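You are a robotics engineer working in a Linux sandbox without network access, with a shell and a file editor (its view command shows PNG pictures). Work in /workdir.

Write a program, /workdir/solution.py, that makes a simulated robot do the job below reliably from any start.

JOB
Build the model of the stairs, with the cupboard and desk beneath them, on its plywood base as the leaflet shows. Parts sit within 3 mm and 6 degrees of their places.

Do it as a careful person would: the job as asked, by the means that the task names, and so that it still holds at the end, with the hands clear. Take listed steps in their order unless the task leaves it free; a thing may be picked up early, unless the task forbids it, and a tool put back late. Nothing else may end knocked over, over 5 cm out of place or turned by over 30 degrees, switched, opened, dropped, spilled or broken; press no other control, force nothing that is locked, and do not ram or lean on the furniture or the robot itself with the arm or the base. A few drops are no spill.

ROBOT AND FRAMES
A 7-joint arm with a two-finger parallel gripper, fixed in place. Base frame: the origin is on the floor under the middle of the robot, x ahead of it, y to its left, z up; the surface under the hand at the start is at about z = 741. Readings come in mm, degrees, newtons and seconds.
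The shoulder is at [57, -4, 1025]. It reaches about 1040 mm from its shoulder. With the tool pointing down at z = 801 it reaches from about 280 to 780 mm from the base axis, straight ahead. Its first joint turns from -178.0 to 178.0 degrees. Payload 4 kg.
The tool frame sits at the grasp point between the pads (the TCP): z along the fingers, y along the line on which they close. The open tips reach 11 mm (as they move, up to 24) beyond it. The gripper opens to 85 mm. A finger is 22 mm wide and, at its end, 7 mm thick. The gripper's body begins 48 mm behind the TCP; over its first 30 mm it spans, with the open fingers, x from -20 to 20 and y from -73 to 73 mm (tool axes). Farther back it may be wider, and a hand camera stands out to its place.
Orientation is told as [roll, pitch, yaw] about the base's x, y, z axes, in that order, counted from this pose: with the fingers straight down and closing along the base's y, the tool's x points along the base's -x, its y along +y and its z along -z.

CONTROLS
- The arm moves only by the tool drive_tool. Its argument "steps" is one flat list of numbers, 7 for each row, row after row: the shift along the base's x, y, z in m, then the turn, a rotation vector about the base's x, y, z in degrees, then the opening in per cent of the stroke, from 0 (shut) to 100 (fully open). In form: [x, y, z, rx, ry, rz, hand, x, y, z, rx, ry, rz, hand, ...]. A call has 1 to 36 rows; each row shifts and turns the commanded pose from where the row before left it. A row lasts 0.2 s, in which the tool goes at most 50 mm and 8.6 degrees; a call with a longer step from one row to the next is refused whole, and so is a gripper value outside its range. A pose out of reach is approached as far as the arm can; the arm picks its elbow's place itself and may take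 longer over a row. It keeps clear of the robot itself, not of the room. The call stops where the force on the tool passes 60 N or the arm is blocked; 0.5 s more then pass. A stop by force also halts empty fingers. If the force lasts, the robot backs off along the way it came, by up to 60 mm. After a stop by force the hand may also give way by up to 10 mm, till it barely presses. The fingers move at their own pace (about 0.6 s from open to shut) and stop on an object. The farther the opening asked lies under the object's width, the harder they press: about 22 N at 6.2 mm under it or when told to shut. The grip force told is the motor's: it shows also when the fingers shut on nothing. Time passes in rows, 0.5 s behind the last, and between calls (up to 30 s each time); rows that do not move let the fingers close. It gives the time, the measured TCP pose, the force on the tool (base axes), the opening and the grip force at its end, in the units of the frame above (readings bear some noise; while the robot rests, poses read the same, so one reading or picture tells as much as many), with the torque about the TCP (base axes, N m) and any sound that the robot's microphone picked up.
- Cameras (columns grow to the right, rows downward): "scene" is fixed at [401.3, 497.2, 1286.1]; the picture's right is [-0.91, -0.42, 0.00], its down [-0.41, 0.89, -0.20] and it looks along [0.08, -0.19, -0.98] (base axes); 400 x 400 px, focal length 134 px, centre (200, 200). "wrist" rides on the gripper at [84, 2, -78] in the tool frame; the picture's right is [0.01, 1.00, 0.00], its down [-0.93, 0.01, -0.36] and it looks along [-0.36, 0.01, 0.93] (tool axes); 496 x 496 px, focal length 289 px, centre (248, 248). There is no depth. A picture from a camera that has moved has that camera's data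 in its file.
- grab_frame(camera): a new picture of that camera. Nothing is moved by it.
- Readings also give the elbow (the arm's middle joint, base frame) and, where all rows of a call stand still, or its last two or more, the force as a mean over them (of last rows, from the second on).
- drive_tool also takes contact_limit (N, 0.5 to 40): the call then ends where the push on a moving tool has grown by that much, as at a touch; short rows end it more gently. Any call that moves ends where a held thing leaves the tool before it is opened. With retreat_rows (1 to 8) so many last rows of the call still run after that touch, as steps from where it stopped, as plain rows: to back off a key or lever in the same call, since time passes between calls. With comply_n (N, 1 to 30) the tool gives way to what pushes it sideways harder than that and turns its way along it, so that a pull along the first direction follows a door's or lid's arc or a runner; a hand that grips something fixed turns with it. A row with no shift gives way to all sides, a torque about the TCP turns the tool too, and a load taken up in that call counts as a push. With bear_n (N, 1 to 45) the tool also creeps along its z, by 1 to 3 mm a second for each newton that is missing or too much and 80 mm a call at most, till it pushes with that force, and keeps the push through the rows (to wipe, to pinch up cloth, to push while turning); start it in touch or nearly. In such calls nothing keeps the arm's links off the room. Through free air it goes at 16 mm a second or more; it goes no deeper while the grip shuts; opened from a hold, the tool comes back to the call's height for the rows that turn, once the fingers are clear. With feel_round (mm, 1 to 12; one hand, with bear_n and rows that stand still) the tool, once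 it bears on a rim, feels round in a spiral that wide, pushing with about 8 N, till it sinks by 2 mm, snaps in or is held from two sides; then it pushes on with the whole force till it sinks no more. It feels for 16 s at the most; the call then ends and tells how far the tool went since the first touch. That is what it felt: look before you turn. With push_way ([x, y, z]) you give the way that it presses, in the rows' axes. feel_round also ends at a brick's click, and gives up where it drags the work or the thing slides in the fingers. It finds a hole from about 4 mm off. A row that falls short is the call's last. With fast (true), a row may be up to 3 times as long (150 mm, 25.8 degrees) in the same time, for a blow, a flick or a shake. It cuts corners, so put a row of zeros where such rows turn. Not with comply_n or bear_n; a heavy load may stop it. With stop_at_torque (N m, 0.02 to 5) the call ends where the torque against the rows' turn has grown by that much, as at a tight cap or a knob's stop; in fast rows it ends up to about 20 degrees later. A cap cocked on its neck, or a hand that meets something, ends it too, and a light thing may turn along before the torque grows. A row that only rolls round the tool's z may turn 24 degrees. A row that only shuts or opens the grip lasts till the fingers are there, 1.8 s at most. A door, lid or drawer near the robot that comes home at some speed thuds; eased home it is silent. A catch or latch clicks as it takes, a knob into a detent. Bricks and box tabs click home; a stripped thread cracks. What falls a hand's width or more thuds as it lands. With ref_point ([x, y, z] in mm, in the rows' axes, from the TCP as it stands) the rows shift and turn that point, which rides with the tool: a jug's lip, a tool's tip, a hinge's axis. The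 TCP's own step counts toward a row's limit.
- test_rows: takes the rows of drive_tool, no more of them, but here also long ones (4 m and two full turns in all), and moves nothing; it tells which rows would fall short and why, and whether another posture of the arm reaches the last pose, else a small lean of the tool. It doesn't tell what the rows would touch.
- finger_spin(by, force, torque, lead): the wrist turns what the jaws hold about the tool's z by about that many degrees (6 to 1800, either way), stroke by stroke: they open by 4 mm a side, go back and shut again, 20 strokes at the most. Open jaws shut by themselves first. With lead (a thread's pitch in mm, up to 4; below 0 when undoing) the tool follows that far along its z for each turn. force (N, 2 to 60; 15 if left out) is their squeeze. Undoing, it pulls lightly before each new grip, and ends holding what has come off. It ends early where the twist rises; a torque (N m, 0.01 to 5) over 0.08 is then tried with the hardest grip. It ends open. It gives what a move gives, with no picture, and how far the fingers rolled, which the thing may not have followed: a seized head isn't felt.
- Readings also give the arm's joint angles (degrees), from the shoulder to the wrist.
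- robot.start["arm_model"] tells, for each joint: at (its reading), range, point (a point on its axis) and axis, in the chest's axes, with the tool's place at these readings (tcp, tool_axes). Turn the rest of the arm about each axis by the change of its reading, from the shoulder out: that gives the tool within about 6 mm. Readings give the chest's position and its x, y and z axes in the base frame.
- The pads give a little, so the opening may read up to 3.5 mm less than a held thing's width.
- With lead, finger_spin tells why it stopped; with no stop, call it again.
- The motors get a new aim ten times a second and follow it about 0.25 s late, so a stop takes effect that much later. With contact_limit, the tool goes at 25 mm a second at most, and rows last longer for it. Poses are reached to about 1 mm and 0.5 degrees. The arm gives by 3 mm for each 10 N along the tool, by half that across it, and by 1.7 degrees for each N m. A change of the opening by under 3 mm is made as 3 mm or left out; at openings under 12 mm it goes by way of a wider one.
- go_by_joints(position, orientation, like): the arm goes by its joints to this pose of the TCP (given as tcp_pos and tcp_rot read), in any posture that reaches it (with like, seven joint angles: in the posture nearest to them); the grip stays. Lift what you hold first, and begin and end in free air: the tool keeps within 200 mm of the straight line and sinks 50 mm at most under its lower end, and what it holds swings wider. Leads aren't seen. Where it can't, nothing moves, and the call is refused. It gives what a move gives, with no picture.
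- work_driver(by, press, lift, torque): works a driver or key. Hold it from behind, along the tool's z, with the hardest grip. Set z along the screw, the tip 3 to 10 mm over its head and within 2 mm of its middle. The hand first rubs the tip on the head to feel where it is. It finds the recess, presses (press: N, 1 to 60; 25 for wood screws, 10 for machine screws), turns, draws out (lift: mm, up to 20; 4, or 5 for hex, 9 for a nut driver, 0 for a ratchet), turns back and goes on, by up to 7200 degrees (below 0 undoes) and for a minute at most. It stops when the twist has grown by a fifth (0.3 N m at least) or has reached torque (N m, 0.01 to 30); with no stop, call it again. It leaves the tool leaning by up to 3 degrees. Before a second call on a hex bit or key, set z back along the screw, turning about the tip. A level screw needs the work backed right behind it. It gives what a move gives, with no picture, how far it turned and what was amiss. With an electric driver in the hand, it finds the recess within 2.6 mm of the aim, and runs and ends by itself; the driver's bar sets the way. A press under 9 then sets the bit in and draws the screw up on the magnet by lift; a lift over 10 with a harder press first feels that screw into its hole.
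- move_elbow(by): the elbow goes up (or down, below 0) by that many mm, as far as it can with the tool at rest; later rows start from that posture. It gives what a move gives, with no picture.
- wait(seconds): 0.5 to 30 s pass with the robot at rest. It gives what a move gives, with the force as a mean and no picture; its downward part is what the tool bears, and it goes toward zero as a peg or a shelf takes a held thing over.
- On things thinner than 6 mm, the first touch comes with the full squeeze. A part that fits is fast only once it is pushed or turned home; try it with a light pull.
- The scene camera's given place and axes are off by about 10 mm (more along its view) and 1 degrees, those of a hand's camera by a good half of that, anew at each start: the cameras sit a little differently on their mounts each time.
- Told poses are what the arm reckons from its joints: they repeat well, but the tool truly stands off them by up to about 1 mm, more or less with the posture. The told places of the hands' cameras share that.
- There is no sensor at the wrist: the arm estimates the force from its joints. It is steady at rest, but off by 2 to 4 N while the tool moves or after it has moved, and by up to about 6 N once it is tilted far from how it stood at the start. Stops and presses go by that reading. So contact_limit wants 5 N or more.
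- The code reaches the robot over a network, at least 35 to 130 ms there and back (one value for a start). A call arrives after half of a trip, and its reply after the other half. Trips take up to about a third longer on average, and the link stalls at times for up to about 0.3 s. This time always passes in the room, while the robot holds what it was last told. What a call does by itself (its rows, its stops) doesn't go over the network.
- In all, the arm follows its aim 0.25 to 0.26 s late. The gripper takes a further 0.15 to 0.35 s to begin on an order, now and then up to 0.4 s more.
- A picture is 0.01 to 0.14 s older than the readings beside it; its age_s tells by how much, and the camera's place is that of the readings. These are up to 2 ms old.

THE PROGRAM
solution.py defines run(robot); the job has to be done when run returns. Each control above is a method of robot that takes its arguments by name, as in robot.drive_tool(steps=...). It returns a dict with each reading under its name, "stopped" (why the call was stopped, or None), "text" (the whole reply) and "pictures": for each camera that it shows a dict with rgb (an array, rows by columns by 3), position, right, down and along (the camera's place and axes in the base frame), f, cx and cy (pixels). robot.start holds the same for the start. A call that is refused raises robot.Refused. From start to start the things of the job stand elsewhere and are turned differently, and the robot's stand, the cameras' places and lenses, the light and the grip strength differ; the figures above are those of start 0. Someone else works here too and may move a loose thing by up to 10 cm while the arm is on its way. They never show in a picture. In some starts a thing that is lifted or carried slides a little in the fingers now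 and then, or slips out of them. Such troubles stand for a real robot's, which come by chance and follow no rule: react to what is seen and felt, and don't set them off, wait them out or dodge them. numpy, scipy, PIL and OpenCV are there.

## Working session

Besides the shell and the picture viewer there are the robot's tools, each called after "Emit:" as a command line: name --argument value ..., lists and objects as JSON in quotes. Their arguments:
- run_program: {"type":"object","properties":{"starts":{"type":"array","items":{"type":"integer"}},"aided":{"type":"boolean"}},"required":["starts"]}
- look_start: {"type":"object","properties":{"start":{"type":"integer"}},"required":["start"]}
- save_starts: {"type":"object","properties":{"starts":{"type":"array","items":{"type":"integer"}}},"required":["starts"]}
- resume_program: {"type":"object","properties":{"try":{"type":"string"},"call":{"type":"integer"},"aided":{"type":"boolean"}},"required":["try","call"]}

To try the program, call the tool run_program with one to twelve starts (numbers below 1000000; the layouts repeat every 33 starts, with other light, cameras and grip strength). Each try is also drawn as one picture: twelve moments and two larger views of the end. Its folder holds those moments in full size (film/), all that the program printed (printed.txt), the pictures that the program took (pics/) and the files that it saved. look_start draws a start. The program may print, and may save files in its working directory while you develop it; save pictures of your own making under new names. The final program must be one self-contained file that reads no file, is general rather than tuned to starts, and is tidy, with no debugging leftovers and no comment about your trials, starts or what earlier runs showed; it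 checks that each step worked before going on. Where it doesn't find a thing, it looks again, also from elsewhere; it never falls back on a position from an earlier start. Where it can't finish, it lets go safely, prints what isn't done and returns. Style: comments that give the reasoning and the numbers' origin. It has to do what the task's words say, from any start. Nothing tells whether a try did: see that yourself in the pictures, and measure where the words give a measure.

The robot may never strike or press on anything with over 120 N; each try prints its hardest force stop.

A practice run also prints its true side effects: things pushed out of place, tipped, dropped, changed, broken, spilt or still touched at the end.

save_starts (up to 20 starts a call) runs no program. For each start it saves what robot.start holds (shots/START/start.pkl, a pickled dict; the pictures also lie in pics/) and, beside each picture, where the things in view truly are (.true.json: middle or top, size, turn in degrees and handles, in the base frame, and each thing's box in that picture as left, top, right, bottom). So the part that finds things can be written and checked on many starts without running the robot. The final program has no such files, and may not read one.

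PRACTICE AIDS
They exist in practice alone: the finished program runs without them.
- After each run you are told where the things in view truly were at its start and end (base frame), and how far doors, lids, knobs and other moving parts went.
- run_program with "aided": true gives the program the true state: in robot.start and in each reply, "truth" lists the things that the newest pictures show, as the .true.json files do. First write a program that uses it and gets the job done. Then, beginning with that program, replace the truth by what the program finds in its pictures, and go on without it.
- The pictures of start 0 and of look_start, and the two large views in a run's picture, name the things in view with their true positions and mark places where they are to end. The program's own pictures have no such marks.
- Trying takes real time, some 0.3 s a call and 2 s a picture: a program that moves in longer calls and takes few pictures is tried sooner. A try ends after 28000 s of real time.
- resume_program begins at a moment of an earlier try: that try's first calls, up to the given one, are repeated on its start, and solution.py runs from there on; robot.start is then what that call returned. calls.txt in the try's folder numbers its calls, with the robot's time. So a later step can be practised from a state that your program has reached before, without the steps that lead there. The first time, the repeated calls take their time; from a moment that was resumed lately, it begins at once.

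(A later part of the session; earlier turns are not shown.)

```bash
cd /workdir && cat src/60_bench.py src/70_finder.py
```

```text
# ----------------------------------------------------------------------------
# Moving among the things on the bench.
# ----------------------------------------------------------------------------

class Trouble(Exception):
    """A step did not work as planned."""


class Room:
    """Clearance tests against (shape, pose) obstacles and the bench top, whose pose is `top`."""

    ENOUGH = 20.0

    def __init__(self, obstacles, top):
        self.obstacles, self.level = obstacles, inv(top)[2]
        corners = [apply(T, shape.corners) for shape, T in obstacles]
        self.low = np.array([c.min(0) for c in corners]) - self.ENOUGH
        self.high = np.array([c.max(0) for c in corners]) + self.ENOUGH

    def height(self, points):
        return (points @ self.level[:3]).min() + self.level[3]

    def gap(self, points):
        least = self.ENOUGH
        for k in np.flatnonzero(((self.low < points.max(0)) & (self.high > points.min(0))).all(1)):
            shape, T = self.obstacles[k]
            local = apply(inv(T), points)
            local = local[((local > shape.low - least) & (local < shape.high + least)).all(1)]
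            if len(local):
                least = min(least, shape.distance(local).min())
        return least

    def arm_gap(self, T):
        """For the hand's body and the forearm. Their sizes are estimates, so 6 mm are taken off."""
        axis = along_line(wrist_of(T) + SHOULDER, posture(T)[1], 25)
        points = np.vstack([apply(T, HAND_BODY)] + [axis + 50 * side for side in (EX, -EX, EY, -EY, EZ, -EZ)])
        return min(self.gap(points), self.height(points)) - 6

    def hand_gap(self, T, cloud):
        """For the whole arm, with `cloud` for the fingers and what they hold."""
        points = apply(T, cloud)
        return min(self.gap(points), self.height(points), self.arm_gap(T))


class Mover:
    """Knows where things are and takes the hand from place to place without touching them."""

    def __init__(self, robot, parts):
        self.arm, self.parts = Arm(robot), parts
        self.base = self.leaflet = None
        self.held = self.in_hand = None      # the part between the fingers and its pose in the tool frame
        self.unknown = []                    # space that has not been looked at yet

    @property
    def top(self):
        return self.base @ shift(z=-BASE_THICK)

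    def things(self, but=()):
        """The base, the leaflet and the parts at rest, as (shape, pose)."""
        found = [(BASE, self.base), (LEAFLET, self.leaflet)]
        found += [(p.shape, p.pose) for p in self.parts if p is not self.held and p not in but]
        return [(shape, T) for shape, T in found if T is not None]

    def blockers(self, but=()):
        """All that may hide something from the hand's camera just now."""
        held = [] if self.held is None or self.held in but else [(self.held.shape, self.arm.tool @ self.in_hand)]
        return self.things(but) + held + [(rack, self.base) for rack in RACKS]

    def room(self, but=()):
        fixed = [(shape, self.base) for shape in RACKS + SURROUNDINGS + self.unknown]
        return Room(self.things(but) + fixed, self.top)

    def load(self):
        fingers = finger_cloud(round(max(self.arm.opening, self.arm.grip)))
        return fingers if self.held is None else np.vstack([fingers, apply(self.in_hand, self.held.shape.cloud)])

    def route(self, goal):
        """Up, across and down, as low as leaves 12 mm all round. None if there is no such way."""
        room, cloud, start = self.room(), self.load(), self.arm.aim

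        def free(A, B, margin):
            return all(slack(T) > least and room.hand_gap(T, cloud) > margin for T in swing(A, B, 14))
        least = min(slack(start), 0) - 3
        leaving, arriving = (min(room.hand_gap(T, cloud) - 1.5, 5) for T in (start, goal))
        for height in np.arange(min(start[2, 3], goal[2, 3]), self.top[2, 3] + 480, 15):
            A, B = (within_reach(shift(z=max(height - T[2, 3], 0)) @ T) for T in (start, goal))
            if free(A, B, 12):
                return [start, A, B, goal] if free(start, A, leaving) and free(goal, B, arriving) else None
        return None

    def travel(self, goal, corners=None):
        for _ in range(3):
            corners = corners or self.route(goal)
            if corners is None:
                raise Trouble("there is no free way for the arm")
            path = []
            for A, B in zip(corners, corners[1:]):
                if not np.allclose(A, B):
                    leg = swing(A, B, 40 if self.held is None else 30)
                    path += leg + leg[-1:]        # a still row, or the lagging arm would cut the corner
            arrived = self.arm.glide(path or [goal])
            self.raise_elbow()
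            if arrived:
                return
            corners = None
        raise Trouble("the arm does not get to its place")

    def raise_elbow(self):
        """The elbow swings aside near a joint's stop and stays there; the reach tests want it up."""
        arm = self.arm
        sunk = posture(arm.tool)[1][2] - arm.elbow[2]
        if sunk > 25 and slack(arm.tool) > 20:
            with contextlib.suppress(arm.robot.Refused):
                arm.note(arm.robot.move_elbow(by=float(sunk)))

    def look_at(self, point, distance, heading, slant=21.0, target=None):
        """A picture of a point, from as near to the wanted viewpoint as reach and room allow.

        The camera stands on the `heading` side and looks down `slant` off the vertical (21 with the fingers
        straight down). Viewpoints from which the `target` part is hidden are passed over.
        """
        room, cloud, camera = self.room(), self.load(), self.arm.camera @ self.arm.mount
        blockers = self.things([target])
        sights = np.array([point]) if target is None else apply(target.pose, target.shape.skin[::5])
        choices = itertools.product(range(-180, 180, 20), (0, -10, -21, -35, -50, 12), (0, 30, 70, 120, 190))
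        cost = {c: abs(c[0]) / 40 + abs(c[1]) / 12 + c[2] / 40 for c in choices}
        best = (np.inf, None)
        for choice in sorted(cost, key=cost.get):
            if cost[choice] >= best[0]:
                break
            T = hand_axes(heading + choice[0], slant + choice[1] - 21)
            T = pose(point - apply(T @ camera, (distance + choice[2]) * EZ)) @ T
            if slack(T) > 2 and room.hand_gap(T, cloud) > 13:
                hidden = np.mean(~in_sight(sights, (T @ camera)[:3, 3], blockers))
                if cost[choice] + 8 * hidden < best[0]:
                    corners = self.route(T)
                    best = (cost[choice] + 8 * hidden, corners) if corners else best
        if best[1] is None:
            raise Trouble("the camera cannot be brought there")
        self.travel(best[1][-1], best[1])
        return self.arm.view()


# ----------------------------------------------------------------------------
# Getting to know the bench: the base, the camera's mount, the leaflet, the parts.
# ----------------------------------------------------------------------------

# Till they have been found, parts as high as a string may stand anywhere round the base, and the leaflet behind it.
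UNSEEN = [Shape("white", [solid], spacing=100.0) for solid in (
    fitting(-360, 90, 380, 680, 170), fitting(350, 90, 360, 680, 115), fitting(0, -170, 340, 160, 115),
    Solid([(x, y, z - BASE_THICK) for x in (-380, 380) for y, z in ((70, 0), (220, 270), (430, 270), (430, 0))]))]


class Finder(Mover):

    def heading(self, angle):
        """A bearing in the model frame as a bearing in the robot's."""
        return bearing(self.base[:2, 0]) + angle

    def unfold(self):
        """Start from the elbow-up posture, high over the bench, with the camera on the hand's far side."""
        arm = self.arm
        azimuth = bearing(arm.tool[:3, 3] - SHOULDER)
        high = apply(turn(azimuth * EZ), (400, 0, 70)) + SHOULDER
        arm.glide([shift(z=high[2] - arm.aim[2, 3]) @ arm.aim])
        T = pose(high) @ hand_axes(azimuth)
        arm.note(arm.robot.go_by_joints(position=high.tolist(), orientation=[0.0, 0.0, float(wrap(azimuth + 180))],
                                        like=[float(j) for j in posture(T)[0]]))
        arm.aim = arm.tool

    def find_base(self):
        """Roughly, from the fixed camera; if that fails, with the hand's camera from all along the bench."""
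        def best_in(views):
            survey = Survey(views, shift(z=741), (50, 800), (-450, 750))
            fits = [fit(BASE, T @ turn(half * EZ), views, [9, 9, 10, 0.5, 0.5, 3], reaches=(3, 2, 1.5, 1.5))
                    for T in survey.candidates(BASE, shift(z=BASE_THICK), 360, 5) for half in (0, 180)]
            return max(((f.support * colour_match(BASE, f.pose, views), f.pose) for f in fits
                        if apply(inv(f.pose), SHOULDER)[1] < 0), key=lambda scored: scored[0])
        score, self.base = best_in([View(self.arm.picture("scene"))])
        self.unfold()
        self.unknown = UNSEEN

    def refit_base(self, views, freedom, mount_freedom, reaches=(6, 4, 2.5, 1.5, 1.5)):
        found = fit(BASE, self.base, views, freedom, pose(self.base[:3, 3]), self.things()[1:], reaches, mount_freedom)
        self.base, self.arm.mount[:] = found.pose, self.arm.mount @ found.mount
        return found

    def calibrate(self):
        """The camera sits some 5 mm off its told place. Views of the base from all sides show by how much."""
        arm = self.arm
        self.base = pose(self.base[:3, 3]) @ turn(self.heading(0) * EZ)
        views = [self.look_at(self.base[:3, 3], 310, self.heading(90))]
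        starts = [self.base @ shift(x, y) for x in (-24, -8, 8, 24) for y in (-24, -12, 0, 12, 24)]
        self.base = max((fit(BASE, T, views, [15, 15, 15, 1e-4, 1e-4, 3], reaches=(10, 6, 4, 2.5, 1.5)) for T in starts),
                        key=lambda f: f.support).pose
        for x, distance, angle, slant in ((0, 310, 220, 21), (-30, 290, 170, 5), (0, 300, -40, 21), (40, 240, 10, 40),
                                          (-50, 215, 0, 21), (60, 215, 90, 21), (55, 215, 180, 21)):
            views.append(self.look_at(apply(self.base, x * EX), distance, self.heading(angle), slant))
            self.refit_base(views, [5, 5, 5, 1e-4, 1e-4, 1], [5, 5, 5, 0.7, 0.7, 0.7], (14, 10, 6, 4, 2.5, 1.5))

        # Pictures tell the camera's height over the base, but only a touch tells the fingers'.
        arm.grip = 13.0
        above = self.base @ shift(45, -10, tip_reach(arm.grip) + 14) @ hand_axes(180)
        self.travel(above)
        if arm.drive(straight(above, shift(z=-24) @ above, 1.5), contact_limit=6):
            raise Trouble("the base is not where it seems to be")
        error = shift(z=apply(inv(self.base) @ arm.tool, tip_reach(arm.opening) * EZ)[2])
        arm.glide([above])
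        told = above @ arm.camera
        self.base, arm.mount[:] = error @ self.base, inv(told) @ error @ told @ arm.mount
        found = self.refit_base(views, [2, 2, 1e-4, 1e-4, 1e-4, 0.5], [2, 2, 2, 0.3, 0.3, 0.3])
        note("calibrated", found.support, error[2, 3], ps(self.base), ps(arm.mount))

    def overview(self):
        """Pictures of the whole mat from above."""
        self.arm.grip = STROKE
        spots = [(x, -130) for x in (0, -220, -420)] + [(x, 110) for x in (-420, -220, 0, 200, 380)]
        spots = apply(self.top, [(x, y, 0) for x, y in spots + [(380, -130), (200, -130)]])
        return [self.look_at(spot, 340, bearing(spot - SHOULDER), 8) for spot in spots]

    def find_leaflet(self, views):
        """The hand has to keep off the leaflet. Its lower corners are bright inside and dark outside."""
        rim = [(x, 0, 0, 1) for x in range(-195, 196, 39)] + [(210 * s, h, -s, 0) for s in (-1, 1) for h in (15, 35, 55)]
        x, h, dx, dh = np.transpose(rim)
        sheet = shift(z=5.4) @ turn(60 * EX)
        inside, outside = (apply(sheet, np.c_[x + step * dx, h + step * dh, 0 * x]) for step in (6, -6))
        places = np.array(list(itertools.product(range(-200, 200, 5), range(70, 300, 4), [0])))
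        scored = []
        for yaw in np.arange(-30, 30.1, 1.5):
            points = apply(self.top, apply(turn(yaw * EZ), np.array([inside, outside]))[:, None] + places[:, None])
            score = np.zeros(len(places))
            for view in views:
                uv = view.project(points)
                (a, a_free), (b, b_free) = ([sample(image, p) for image in (view.rgb[..., 1], view.free)] for p in uv)
                score += (np.log((a + 9.0) / (b + 9.0)).clip(-0.7, 0.7) * (a_free & b_free)).sum(1)
            scored.append((score.max(), self.top @ shift(*places[score.argmax()]) @ turn(yaw * EZ)))
        start = max(scored, key=lambda s: s[0])[1]
        found = fit(LEAFLET, start, views, [5, 5, 0.5, 0.3, 0.3, 2], pose(start[:3, 3]))
        note("leaflet", found.support, ps(inv(self.top) @ found.pose))
        self.leaflet = found.pose

    def search(self, views, missing, xs, ys):
        """Give poses to as many of the missing parts as the views show in a patch of the mat."""
        for view in views:
            view.blot_out(LEAFLET, self.leaflet)       # its drawings look like parts
        survey = Survey(views, self.top, xs, ys)
        # Parts with more features go first, so that a plainer shape is not laid on them.
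        for kind in (OPEN_STRINGS, WALL_STRINGS, CUPBOARDS, WELLS, NEWELS, BALUSTERS, TREADS, LIDS, LEGS, RAILS):
            wanted, shape, scored = [p for p in missing if p.kind is kind], kind.shape, []
            things, blockers = self.things(), self.blockers()
            for rest in kind.rests if wanted else ():
                upright_post = not shape.flat_sided and abs(rest[2, 2]) > 0.9
                for T in survey.candidates(shape, rest, 0 if upright_post else 360, len(wanted) + 6):
                    if not overlaps(shape, T, things):
                        near = best_views(views, shape, T, blockers)
                        found = fit(shape, T, near, [3, 3, 3, 3, 3, 4], blockers=blockers, reaches=(4, 3, 2, 1.5, 1.5))
                        colour = min(1.0, colour_match(shape, found.pose, near, blockers) / 0.6)
                        scored.append((found.support * colour, found.pose))
            for score, T in sorted(scored, key=lambda s: -s[0]):
                if not overlaps(shape, T, self.things()):
                    note("found" if wanted else "   next", kind.name, score, ps(inv(self.top) @ T))
                    if not wanted or score < 0.35:
                        break
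                    wanted.pop(0).pose = T

    def find_again(self, part):
        """Look round the place where a part was last seen."""
        arm = self.arm
        x, y, _ = apply(inv(self.top) @ part.pose, part.shape.centre)
        part.pose, spot = None, apply(self.top, (x, y, 0))
        arm.glide(swing(arm.aim, shift(z=max(self.top[2, 3] + 210 - arm.aim[2, 3], 0)) @ arm.aim, 25))
        arm.grip = STROKE
        views = [self.look_at(spot, 320, bearing(spot - SHOULDER) + side, 18) for side in (-80, 0, 80)]
        self.search(views, [part], (x - 200, x + 200), (y - 200, y + 200))


def overlaps(shape, T, things):
    """Whether a shape would reach into one of the things, or lie under it."""
    points = apply(T, shape.skin[::2])
    inside = np.any([other.distance(apply(inv(U), points)) < -0.7 for other, U in things], 0)
    same = any(norm(apply(U, other.centre) - apply(T, shape.centre)) < 12 for other, U in things)
    return same or inside.mean() > 0.12 or in_sight(points, points[0] + 1e3 * EZ, things).mean() < 0.3


def best_views(views, shape, T, blockers):
    """The four views that show most of a shape, the best last."""
    points = apply(T, shape.skin[::4])
    return sorted(views, key=lambda view: view.shows(points, blockers).mean() / norm(view.eye - points.mean(0)))[-4:]
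```

```bash
cd /workdir && cat src/80_hands.py src/90_builder.py; cat tools/devlog.py tools/e2.py tools/res.py tools/see.py tools/dev.py tools/ed.py
```

```text
# ----------------------------------------------------------------------------
# Taking parts.
# ----------------------------------------------------------------------------

Access = collections.namedtuple("Access", "cost twin opening")
Plan = collections.namedtuple("Plan", "cost grip pick place")
NO_ACCESS = Access(np.inf, None, None)


class Picker(Finder):

    def access(self, room, T, kind, grip, sides=()):
        """The best way for the hand to hold a part at pose T by a grip, and to come or go with open fingers."""
        options = []
        for twin in kind.twins:
            tool = T @ twin @ grip.pose
            spare = min(slack(tool), slack(shift(z=kind.entry + 22) @ tool), slack(tool @ shift(z=-35)))
            if spare > 0:
                off_side = min((abs(wrap(bearing(tool[:2, 0]) - self.heading(s))) for s in sides), default=0)
                awkward = angle_between(tool[:3, 2], -EZ) / 60 + abs(posture(tool)[0][6]) / 300 + ramp(spare, 20, 0)
                options.append((awkward + off_side / 60, twin, tool))
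        best = NO_ACCESS
        for cost, twin, tool in sorted(options, key=lambda option: option[0]):
            if cost >= best.cost:
                break
            way = [tool @ shift(z=-back) for back in (0, 12, 24, 40)]
            if room.height(apply(tool, finger_cloud(grip.width))) < -1 or min(map(room.arm_gap, way[::3])) < 0:
                continue
            for play in (8, 5, 3):
                opening = grip.width + 2 * play
                gap = min(play, *(room.gap(apply(U, finger_cloud(opening))) for U in way))
                if gap > 0.5 and cost + 4 / gap < best.cost:
                    best = Access(cost + 4 / gap, twin, opening)
        return best

    def plan(self, part, start, goal, sides=()):
        """The grip that best serves to take a part from one pose to another, or None."""
        room, kind, best = self.room([part]), part.kind, None
        for grip in kind.grips:
            if best and grip.cost + 1 >= best.cost:
                break
            pick = self.access(room, start, kind, grip)
            place = NO_ACCESS if pick is NO_ACCESS else self.access(room, goal, kind, grip, sides)
            if grip.cost + pick.cost + place.cost < (best.cost if best else np.inf):
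                best = Plan(grip.cost + pick.cost + place.cost, grip, pick, place)
        return best

    def remeasure(self, part, views):
        """Refine a resting part's pose. The newest view alone has to bear it out: the part may have been moved."""
        blockers = self.blockers([part])
        freedom = [4, 4, 1, 1, 1, 4] if len(views) == 1 else [3, 3, 2, 3, 3, 3]
        found = fit(part.shape, part.pose, views, freedom, blockers=blockers)
        newest = fit(part.shape, found.pose, views[-1:], [0.3] * 6, blockers=blockers, reaches=(1.5,))
        colour = colour_match(part.shape, found.pose, views[-1:], blockers)
        note(" remeasure", views[-1].id, found.support, newest.support, int(newest.count), colour, ps(inv(self.base) @ found.pose))
        mark(views[-1], part.shape, found.pose)
        if newest.support * min(1.0, colour / 0.5) < 0.3:
            raise Trouble(f"the {part.kind.name} is not where it was")
        part.pose = found.pose

    def pick(self, part, plan):
        arm, grip = self.arm, plan.grip
        part.pose = part.pose @ plan.pick.twin
        note("pick", part.kind.name, plan.cost, grip.cost, plan.pick.cost, plan.place.cost, plan.pick.opening, plan.place.opening, ps(grip.pose))

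        # The camera on its way in cannot tell depth from a shift along the pads; a look from the side can.
        tool = part.pose @ grip.pose
        side = bearing(tool[:2, 0]) - np.copysign(80, posture(tool)[0][6])
        arm.grip = STROKE
        views = [self.look_at(apply(part.pose, part.shape.centre), 130 + part.shape.radius, side, 35, part)]
        self.remeasure(part, views)
        overlap = tip_reach(grip.width) - apply(inv(grip.pose), part.shape.cloud)[:, 2].min()
        back = shift(z=-min(overlap, 25) - 12)
        arm.grip = plan.pick.opening
        self.travel(part.pose @ grip.pose @ back)
        views.append(arm.view())
        self.remeasure(part, views)

        tool = part.pose @ grip.pose
        if not arm.drive([tool @ back] + straight(tool @ back, tool, 5), contact_limit=8):
            arm.glide([tool @ back])
            raise Trouble("the fingers met something")
        note(" at", ps(inv(tool) @ arm.tool), arm.force)
        arm.set_grip(0)
        note(" shut", arm.opening, ps(inv(tool) @ arm.tool), arm.force, arm.robot.last["finger_force"])
        self.held, self.in_hand, self.grip = part, inv(grip.pose), grip
        self.check_hold()
        arm.glide(straight(arm.aim, shift(z=24) @ arm.aim, 6))
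        note(" lifted", arm.opening, arm.force)
        self.measure_held(arm.view())

    def check_hold(self):
        if not -4.5 < self.arm.opening - self.grip.width < 2.5:
            raise Trouble(f"the {self.held.kind.name} is not in the fingers as it should be")

    def measure_held(self, view):
        """The pads fix a part across their faces; it can only shift and turn along them."""
        pads = view.tool @ shift(z=tip_reach(self.grip.width) - 10)
        found = fit(self.held.shape, view.tool @ self.in_hand, [view], [0.7, 0.4, 0.7, 0.4, 1, 0.4], pads,
                    self.blockers([self.held]))
        self.in_hand = inv(view.tool) @ found.pose
        note(" held", view.id, found.support, int(found.count), ps(inv(pads) @ found.pose @ self.grip.pose @ inv(view.tool) @ pads), found.spread)
        mark(view, self.held.shape, found.pose)

    def let_go(self, opening):
        arm, part = self.arm, self.held
        part.pose, self.held = arm.tool @ self.in_hand, None
        arm.drive([pose(arm.tool[:3, 3], arm.aim[:3, :3])])
        arm.set_grip(opening)
        arm.glide(straight(arm.aim, arm.aim @ shift(z=-35), 9))

    def stopovers(self, part):
        """Places to put a part down for a new grip, the best first: (pose at release, pose at rest)."""
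        if part.kind is RAILS:
            # Across the emptied post rack the hand can lean far enough to stand the rail up. Its bar
            # rights itself from 40 degrees, so the hand need not lie down all the way.
            for roll, skew, x in itertools.product((27, 32), (0, 15, -15, 30, -30, 40, -40), (267, 223, 308, 348, 388)):
                for side, sign in itertools.product((-90, 90), (-1, 1)):
                    T = self.base @ shift(x, -180, POST_RACK.high[2] + 5) @ turn((side + skew) * EZ)
                    yield T @ shift(z=1.5) @ turn(sign * roll * EX) @ inv(RAIL_AXES), T @ inv(RAIL_AXES)
            return
        shape, spots = part.shape, []
        others = np.vstack([apply(inv(self.top) @ T, other.cloud) for other, T in self.blockers([part])])[:, :2]
        for spot in itertools.product(range(-480, 481, 30), range(-170, 200, 30)):
            free, place = norm(others - spot).min() - shape.radius, apply(self.top, (*spot, 0))
            if free > 10:
                strain = abs(norm((place - SHOULDER)[:2]) - 520) / 100
                spots.append((norm(place - part.pose[:3, 3]) / 300 + 40 / free + strain ** 2, spot))
        rest = part.kind.rests[0]
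        rest = pose(-apply(rest, shape.centre) * (1, 1, 0) - apply(rest, shape.corners)[:, 2].min() * EZ) @ rest
        for _, spot in sorted(spots)[:6]:
            poses = [self.top @ shift(*spot) @ turn(yaw * EZ) @ rest for yaw in range(0, 360, 20)]
            for T in sorted(poses, key=lambda T: norm(turn_between(part.pose, T))):
                yield T, T

    def regrip(self, part):
        """Move a part to where it can be taken for its place. False if there is no way to do so."""
        room = self.room([part])
        if all(self.access(room, part.pose, part.kind, grip) is NO_ACCESS for grip in part.kind.grips):
            return False
        for release, rest in self.stopovers(part):
            plan = self.plan(part, part.pose, release)
            if plan and self.plan(part, rest, self.base @ part.place @ part.release):
                break
        else:
            return False
        note("stopover", ps(inv(self.base) @ release))
        self.pick(part, plan)
        arm, tool = self.arm, release @ plan.place.twin @ inv(self.in_hand)
        self.travel(shift(z=10) @ tool)
        self.check_hold()
        arm.drive(straight(arm.aim, shift(z=-4) @ tool, 1.5), contact_limit=5)
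        note(" down", ps(inv(tool) @ arm.tool), arm.force, bool(arm.stopped))
        self.let_go(plan.place.opening)
        part.pose = rest
        return True

    def slide(self, part):
        """Draw a flat part that cannot be gripped where it lies towards the robot, with two fingertips behind it."""
        arm, room, shape = self.arm, self.room([part]), part.shape
        centre, points = apply(part.pose, shape.centre), apply(part.pose, shape.cloud)
        fingers = finger_cloud(24)
        distance = np.clip(norm((centre - SHOULDER)[:2]) - 680, 50, 160)
        for share, veer, lean in itertools.product((1, 0.5), (0, 20, -20, 40, -40, 60, -60), range(0, 41, 5)):
            heading = bearing(centre - SHOULDER) + veer
            out, axes = apply(turn(heading * EZ), EX), hand_axes(heading, -lean)
            start = pose(centre) @ axes
            start = shift(z=0.3 - room.height(apply(start, fingers))) @ start
            start = pose(out * (apply(inv(start), points)[:, 0].max() + 11 + 7) / (axes[:3, 0] @ out)) @ start
            moves = [pose(-out * d) for d in np.arange(0, share * distance + 10, 10)]
            if slack(start) > 0 and slack(start @ shift(z=-35)) > 0 and all(
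                    min(room.gap(apply(M @ start, fingers)), room.arm_gap(M @ start)) > 3
                    and room.gap(apply(M, points)) >= min(room.gap(points), 8) for M in moves):
                break
        else:
            raise Trouble(f"the {part.kind.name} lies where the hand cannot take it")
        note("slide", share * distance, veer, lean)
        arm.grip = 24.0
        self.travel(start @ shift(z=-35))
        self.remeasure(part, [arm.view()])
        if arm.drive(straight(arm.aim, start, 5), contact_limit=8) or norm((arm.tool - start)[:3, 3]) < 2:
            arm.drive([M @ arm.aim for M in moves], contact_limit=12)
        note(" slid", arm.force, ps(inv(moves[-1] @ start) @ arm.tool))
        part.pose = pose((arm.tool - start)[:3, 3] * (1, 1, 0)) @ part.pose
        arm.glide([pose(3 * out) @ arm.aim, pose(3 * out) @ arm.aim @ shift(z=-35)])
        self.find_again(part)


# ----------------------------------------------------------------------------
# Building.
# ----------------------------------------------------------------------------

class Builder(Picker):

    def sight(self, part, view):
        """The model frame as this view shows it, so that the arm's and the camera's errors cancel."""
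        members = [(BASE, np.eye(4))] + [(p.shape, inv(self.base) @ p.pose) for p in self.parts if p.fitted]
        found = fit(Group(members), self.base, [view], [1.5, 1.5, 0.3, 0.05, 0.05, 0.4], self.base @ part.place,
                    self.blockers(), (4, 2.5, 1.5, 1.5))
        note(" sight", view.id, found.support, int(found.count), ps(inv(self.base @ part.place) @ found.pose @ part.place))
        for shape, T in members:
            mark(view, shape, found.pose @ T)
        return found.pose

    def seat(self, part, plan):
        arm, entry = self.arm, part.kind.entry
        place = part.place @ part.release @ plan.place.twin
        goal = self.base @ place

        def tool_at(height):
            return shift(z=height) @ goal @ inv(self.in_hand)
        self.travel(tool_at(entry + 12))
        for attempt, (dx, dy) in enumerate([(0, 0), (0, 0), (0, 0), (.6, 0), (-.6, 0), (0, .6), (0, -.6)]):
            self.check_hold()
            view = arm.view()
            self.measure_held(view)
            goal = self.sight(part, view) @ shift(dx, dy) @ place
            arm.glide([tool_at(entry + 3)])
            note(" hover", ps(inv(goal) @ arm.tool @ self.in_hand), arm.force)
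            if attempt == 0:
                continue
            arm.drive(straight(arm.aim, tool_at(-4), 1.5), contact_limit=6)
            off = inv(goal) @ arm.tool @ self.in_hand
            note(" down", ps(off), arm.force, arm.robot.last["torque"], bool(arm.stopped))
            if off[2, 3] < 1.5:
                break
            arm.glide([tool_at(entry + 3)])
        else:
            raise Trouble(f"the {part.kind.name} does not go in")
        self.let_go(plan.place.opening)

    def inspect(self, part):
        view = self.arm.view()
        model = self.sight(part, view)
        found = fit(part.shape, model @ part.place, [view], [1, 1, 1, 1, 1, 1], blockers=self.blockers([part]))
        mark(view, part.shape, found.pose)
        note("INSPECT", part.kind.name, found.support, int(found.count), ps(inv(model @ part.place) @ found.pose))
        part.pose, part.fitted = self.base @ part.place, True

    def fit_part(self, part):
        while not (plan := self.plan(part, part.pose, self.base @ part.place @ part.release, part.kind.camera)):
            if not self.regrip(part):
                self.slide(part)
        self.pick(part, plan)
        self.seat(part, plan)
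        self.inspect(part)

    def prepare(self):
        self.find_base()
        self.calibrate()
        views = self.overview()
        self.find_leaflet(views)
        self.search(views, self.parts, MAT_X, (MAT_Y[0], 330))
        self.unknown = []




# ---- DEV ----
import pickle, time, traceback, os, base64
np.set_printoptions(precision=2,suppress=True,linewidth=200)
LOG=[];CHECK={};RESUME=None
class Spy:
    def __init__(s,r): s.r=r; s.n=0; s.start=r.start; s.Refused=r.Refused; s.last=r.start; s.truth=None
    def __getattr__(s,k):
        f=getattr(s.r,k)
        def g(**kw):
            s.n+=1
            try: o=f(**kw)
            except s.r.Refused as e: note('REFUSED',k,e); raise
            if o.get('truth') is not None: s.truth=o['truth']
            if k!='grab_frame':
                s.last=o
                extra=[l for l in o['text'].split('\n') if l.split(':')[0] not in('t','tcp_pos','tcp_rot','force','torque','opening','finger_force','joint angles','elbow','chest position','chest axes') and not l.startswith('joints allow') and 'as much as was asked' not in l and 'mean' not in l[:30] and l.strip()]
                if extra or k!='drive_tool': note(f'  [{s.n}]',k,' / '.join(extra)[:300])
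            return o
        return g
_view=Arm.view
def _logged(self):
    v=_view(self); v.id=len(LOG)
    LOG.append(dict(jpg=cv2.imencode('.jpg',v.rgb,[1,93,cv2.IMWRITE_JPEG_SAMPLING_FACTOR,cv2.IMWRITE_JPEG_SAMPLING_FACTOR_444])[1],f=v.f,told=v.told,tool=v.tool,opening=v.opening,call=self.robot.n,truth=self.robot.truth))
    return v
Arm.view=_logged
def checkpoint(b,name):
    a=b.arm;CHECK[name]=dict(call=a.robot.n,aim=a.aim,grip=a.grip,camera=a.camera,mount=a.mount.copy(),parts=[(p.pose,p.fitted) for p in b.parts],held=b.parts.index(b.held) if b.held else None,
        own={k:(tuple(v) if isinstance(v,Grip) else v) for k,v in vars(b).items() if k not in('arm','parts','held','unknown')})
    note('== checkpoint',name,'call',a.robot.n,'t',a.robot.last['t'],'real',int(time.time()-T0))
def begin(robot):
    global T0;T0=time.time()
    robot=Spy(robot)
    if not RESUME: return Builder(robot,leaflet_steps())
    c=pickle.loads(base64.b64decode(RESUME));robot.n=c['call'];robot.start=robot.wait(seconds=.5)
    b=Builder(robot,leaflet_steps());restore(b,c);return b
def restore(b,c):
    a=b.arm;a.aim,a.grip,a.camera,a.mount=c['aim'],c['grip'],c['camera'],c['mount'];vars(b).update(c['own'])
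    if c['own'].get('grip'): b.grip=Grip(*b.grip)
    for p,(T,f) in zip(b.parts,c['parts']): p.pose,p.fitted=T,f
    b.held=None if c['held'] is None else b.parts[c['held']];b.unknown=[]
def finish(b):
    pickle.dump(dict(log=LOG,base=b.base,mount=b.arm.mount,marks=MARKS,check=CHECK),open('log.pkl','wb'))
    open('notes.txt','w').write('\n'.join(NOTES)+'\n')
def run(robot):
    b=begin(robot)
    try:
        if not RESUME: b.prepare()
        for k,p in enumerate(b.parts):
            if not p.fitted:
                checkpoint(b,str(k));b.fit_part(p)
    except Exception: note(traceback.format_exc());print(traceback.format_exc()[-300:])
    checkpoint(b,'end');finish(b)
# res.py RUN CHECKPOINT : append the saved state to solution.py, print the call number
import sys,pickle,base64
c=pickle.load(open(f'/workdir/runs/{sys.argv[1]}/log.pkl','rb'))['check'][sys.argv[2]]
open('/workdir/solution.py','a').write(f"\nRESUME={base64.b64encode(pickle.dumps(c))!r}\n");print('call',c['call'])
# see.py RUN id id ... : pictures with the program's fits (id: whole picture, idc: cropped to the first mark, idl: to the last, idr: raw)
from dev import *
import core
D,V=load(sys.argv[1]);ims=[];n=len(sys.argv)-2;cols=min(n,3 if n in(5,6,9) else 4);size=min(620,1800//cols)
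for a in sys.argv[2:]:
    i=int(a.rstrip('clr'));it=[(getattr(core,k),T) for j,k,T in D['marks'] if j==i];bl=it
    if 'c' in a: it=it[:1]
    if 'l' in a: it=it[-1:]
    ims.append(overlay(V[i],it,size,crop='c' in a or 'l' in a,blockers=bl,label=a,pad=25,raw='r' in a))
sheet(ims,cols)
import sys; sys.path.insert(0,'/workdir'); sys.path.insert(0,'/workdir/tools')
import pickle, json, time, os
from core import *
from PIL import Image
np.set_printoptions(precision=2,suppress=True,linewidth=170)
def x1views():
    L=pickle.load(open('/workdir/data/x1j.pkl','rb'))
    m=twist(np.load('/workdir/data/x1_cal.npy'));V=[]
    for l in L:
        l['pic']['rgb']=cv2.imdecode(l['pic']['jpg'],1);V.append(View(l['pic'],m,pose(l['p'],l['R']),l['opening']))
    return V,m
def overlay(v,items,size=470,crop=True,blockers=(),label='',mask=False,pad=15,raw=False):
    uvs=[v.project(apply(T,v.outline(s,T,[b for b in blockers if b[1] is not T])[0])) for s,T in items]
    H=v.rgb.shape[0];a=np.vstack(uvs) if uvs else np.zeros((0,2))
    if crop and len(a): c=(a.min(0)+a.max(0))/2;h=(a.max(0)-a.min(0)).max()/2+pad
    else: c=np.array([H/2,H/2]);h=H/2
    k=size/(2*h);M=np.array([[k,0,-(c[0]-h)*k],[0,k,-(c[1]-h)*k]])
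    rgb=v.rgb.copy()
    if mask: rgb[...,2][v.free==0]=130
    im=cv2.warpAffine(rgb,M,(size,size),flags=cv2.INTER_CUBIC)
    for j,uv in enumerate([] if raw else uvs):
        for p in (uv-(c-h))*k: cv2.circle(im,tuple(int(round(q*8)) for q in p),6,[(0,255,255),(255,0,255),(255,0,0),(0,90,255),(0,255,0)][j%5],-1,cv2.LINE_AA,3)
    cv2.putText(im,label,(3,14),0,.45,(255,255,0),1);return im
def sheet(ims,cols=4,out='/workdir/v/a.png'):
    ims=list(ims)
    while len(ims)%cols: ims.append(ims[0]*0)
    Image.fromarray(np.vstack([np.hstack(ims[i:i+cols]) for i in range(0,len(ims),cols)])).save(out)
def load(run):
    D=pickle.load(open(f'/workdir/runs/{run}/log.pkl','rb'));V=[]
    for l in D['log']:
        T=l['told'];rgb=cv2.imdecode(l['jpg'],1);v=View(dict(rgb=rgb,f=l['f'],cx=rgb.shape[1]/2,cy=rgb.shape[0]/2,position=T[:3,3],right=T[:3,0],down=T[:3,1],along=T[:3,2]),D['mount'],l['tool'],l['opening']);v.truth=l.get('truth');v.id=len(V);v.log=l;V.append(v)
    return D,V
ECHO[0]=True
def offline(run,name):
    D,V=load(run);c=D['check'][name]
    b=Builder.__new__(Builder);a=b.arm=Arm.__new__(Arm);b.parts=leaflet_steps()
    a.aim,a.grip,a.camera,a.mount=c['aim'],c['grip'],c['camera'],c['mount'];a.tool=a.aim;a.opening=a.grip;vars(b).update(c['own'])
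    if c['own'].get('grip'): b.grip=Grip(*b.grip)
    for p,(T,f) in zip(b.parts,c['parts']): p.pose,p.fitted=T,f
    b.held=None if c['held'] is None else b.parts[c['held']];b.unknown=[]
    return b,D,V
def sub(f,*pairs):
    import glob
    f,=glob.glob(f'/workdir/src/{f}*');s=open(f).read()
    for a,b in zip(pairs[::2],pairs[1::2]):
        if isinstance(a,tuple):
            i=s.index(a[0]);j=s.index(a[1],i) if a[1] else len(s);s=s[:i]+b+s[j:]
        else:
            assert s.count(a)==1,(s.count(a),a);s=s.replace(a,b)
    open(f,'w').write(s)
```

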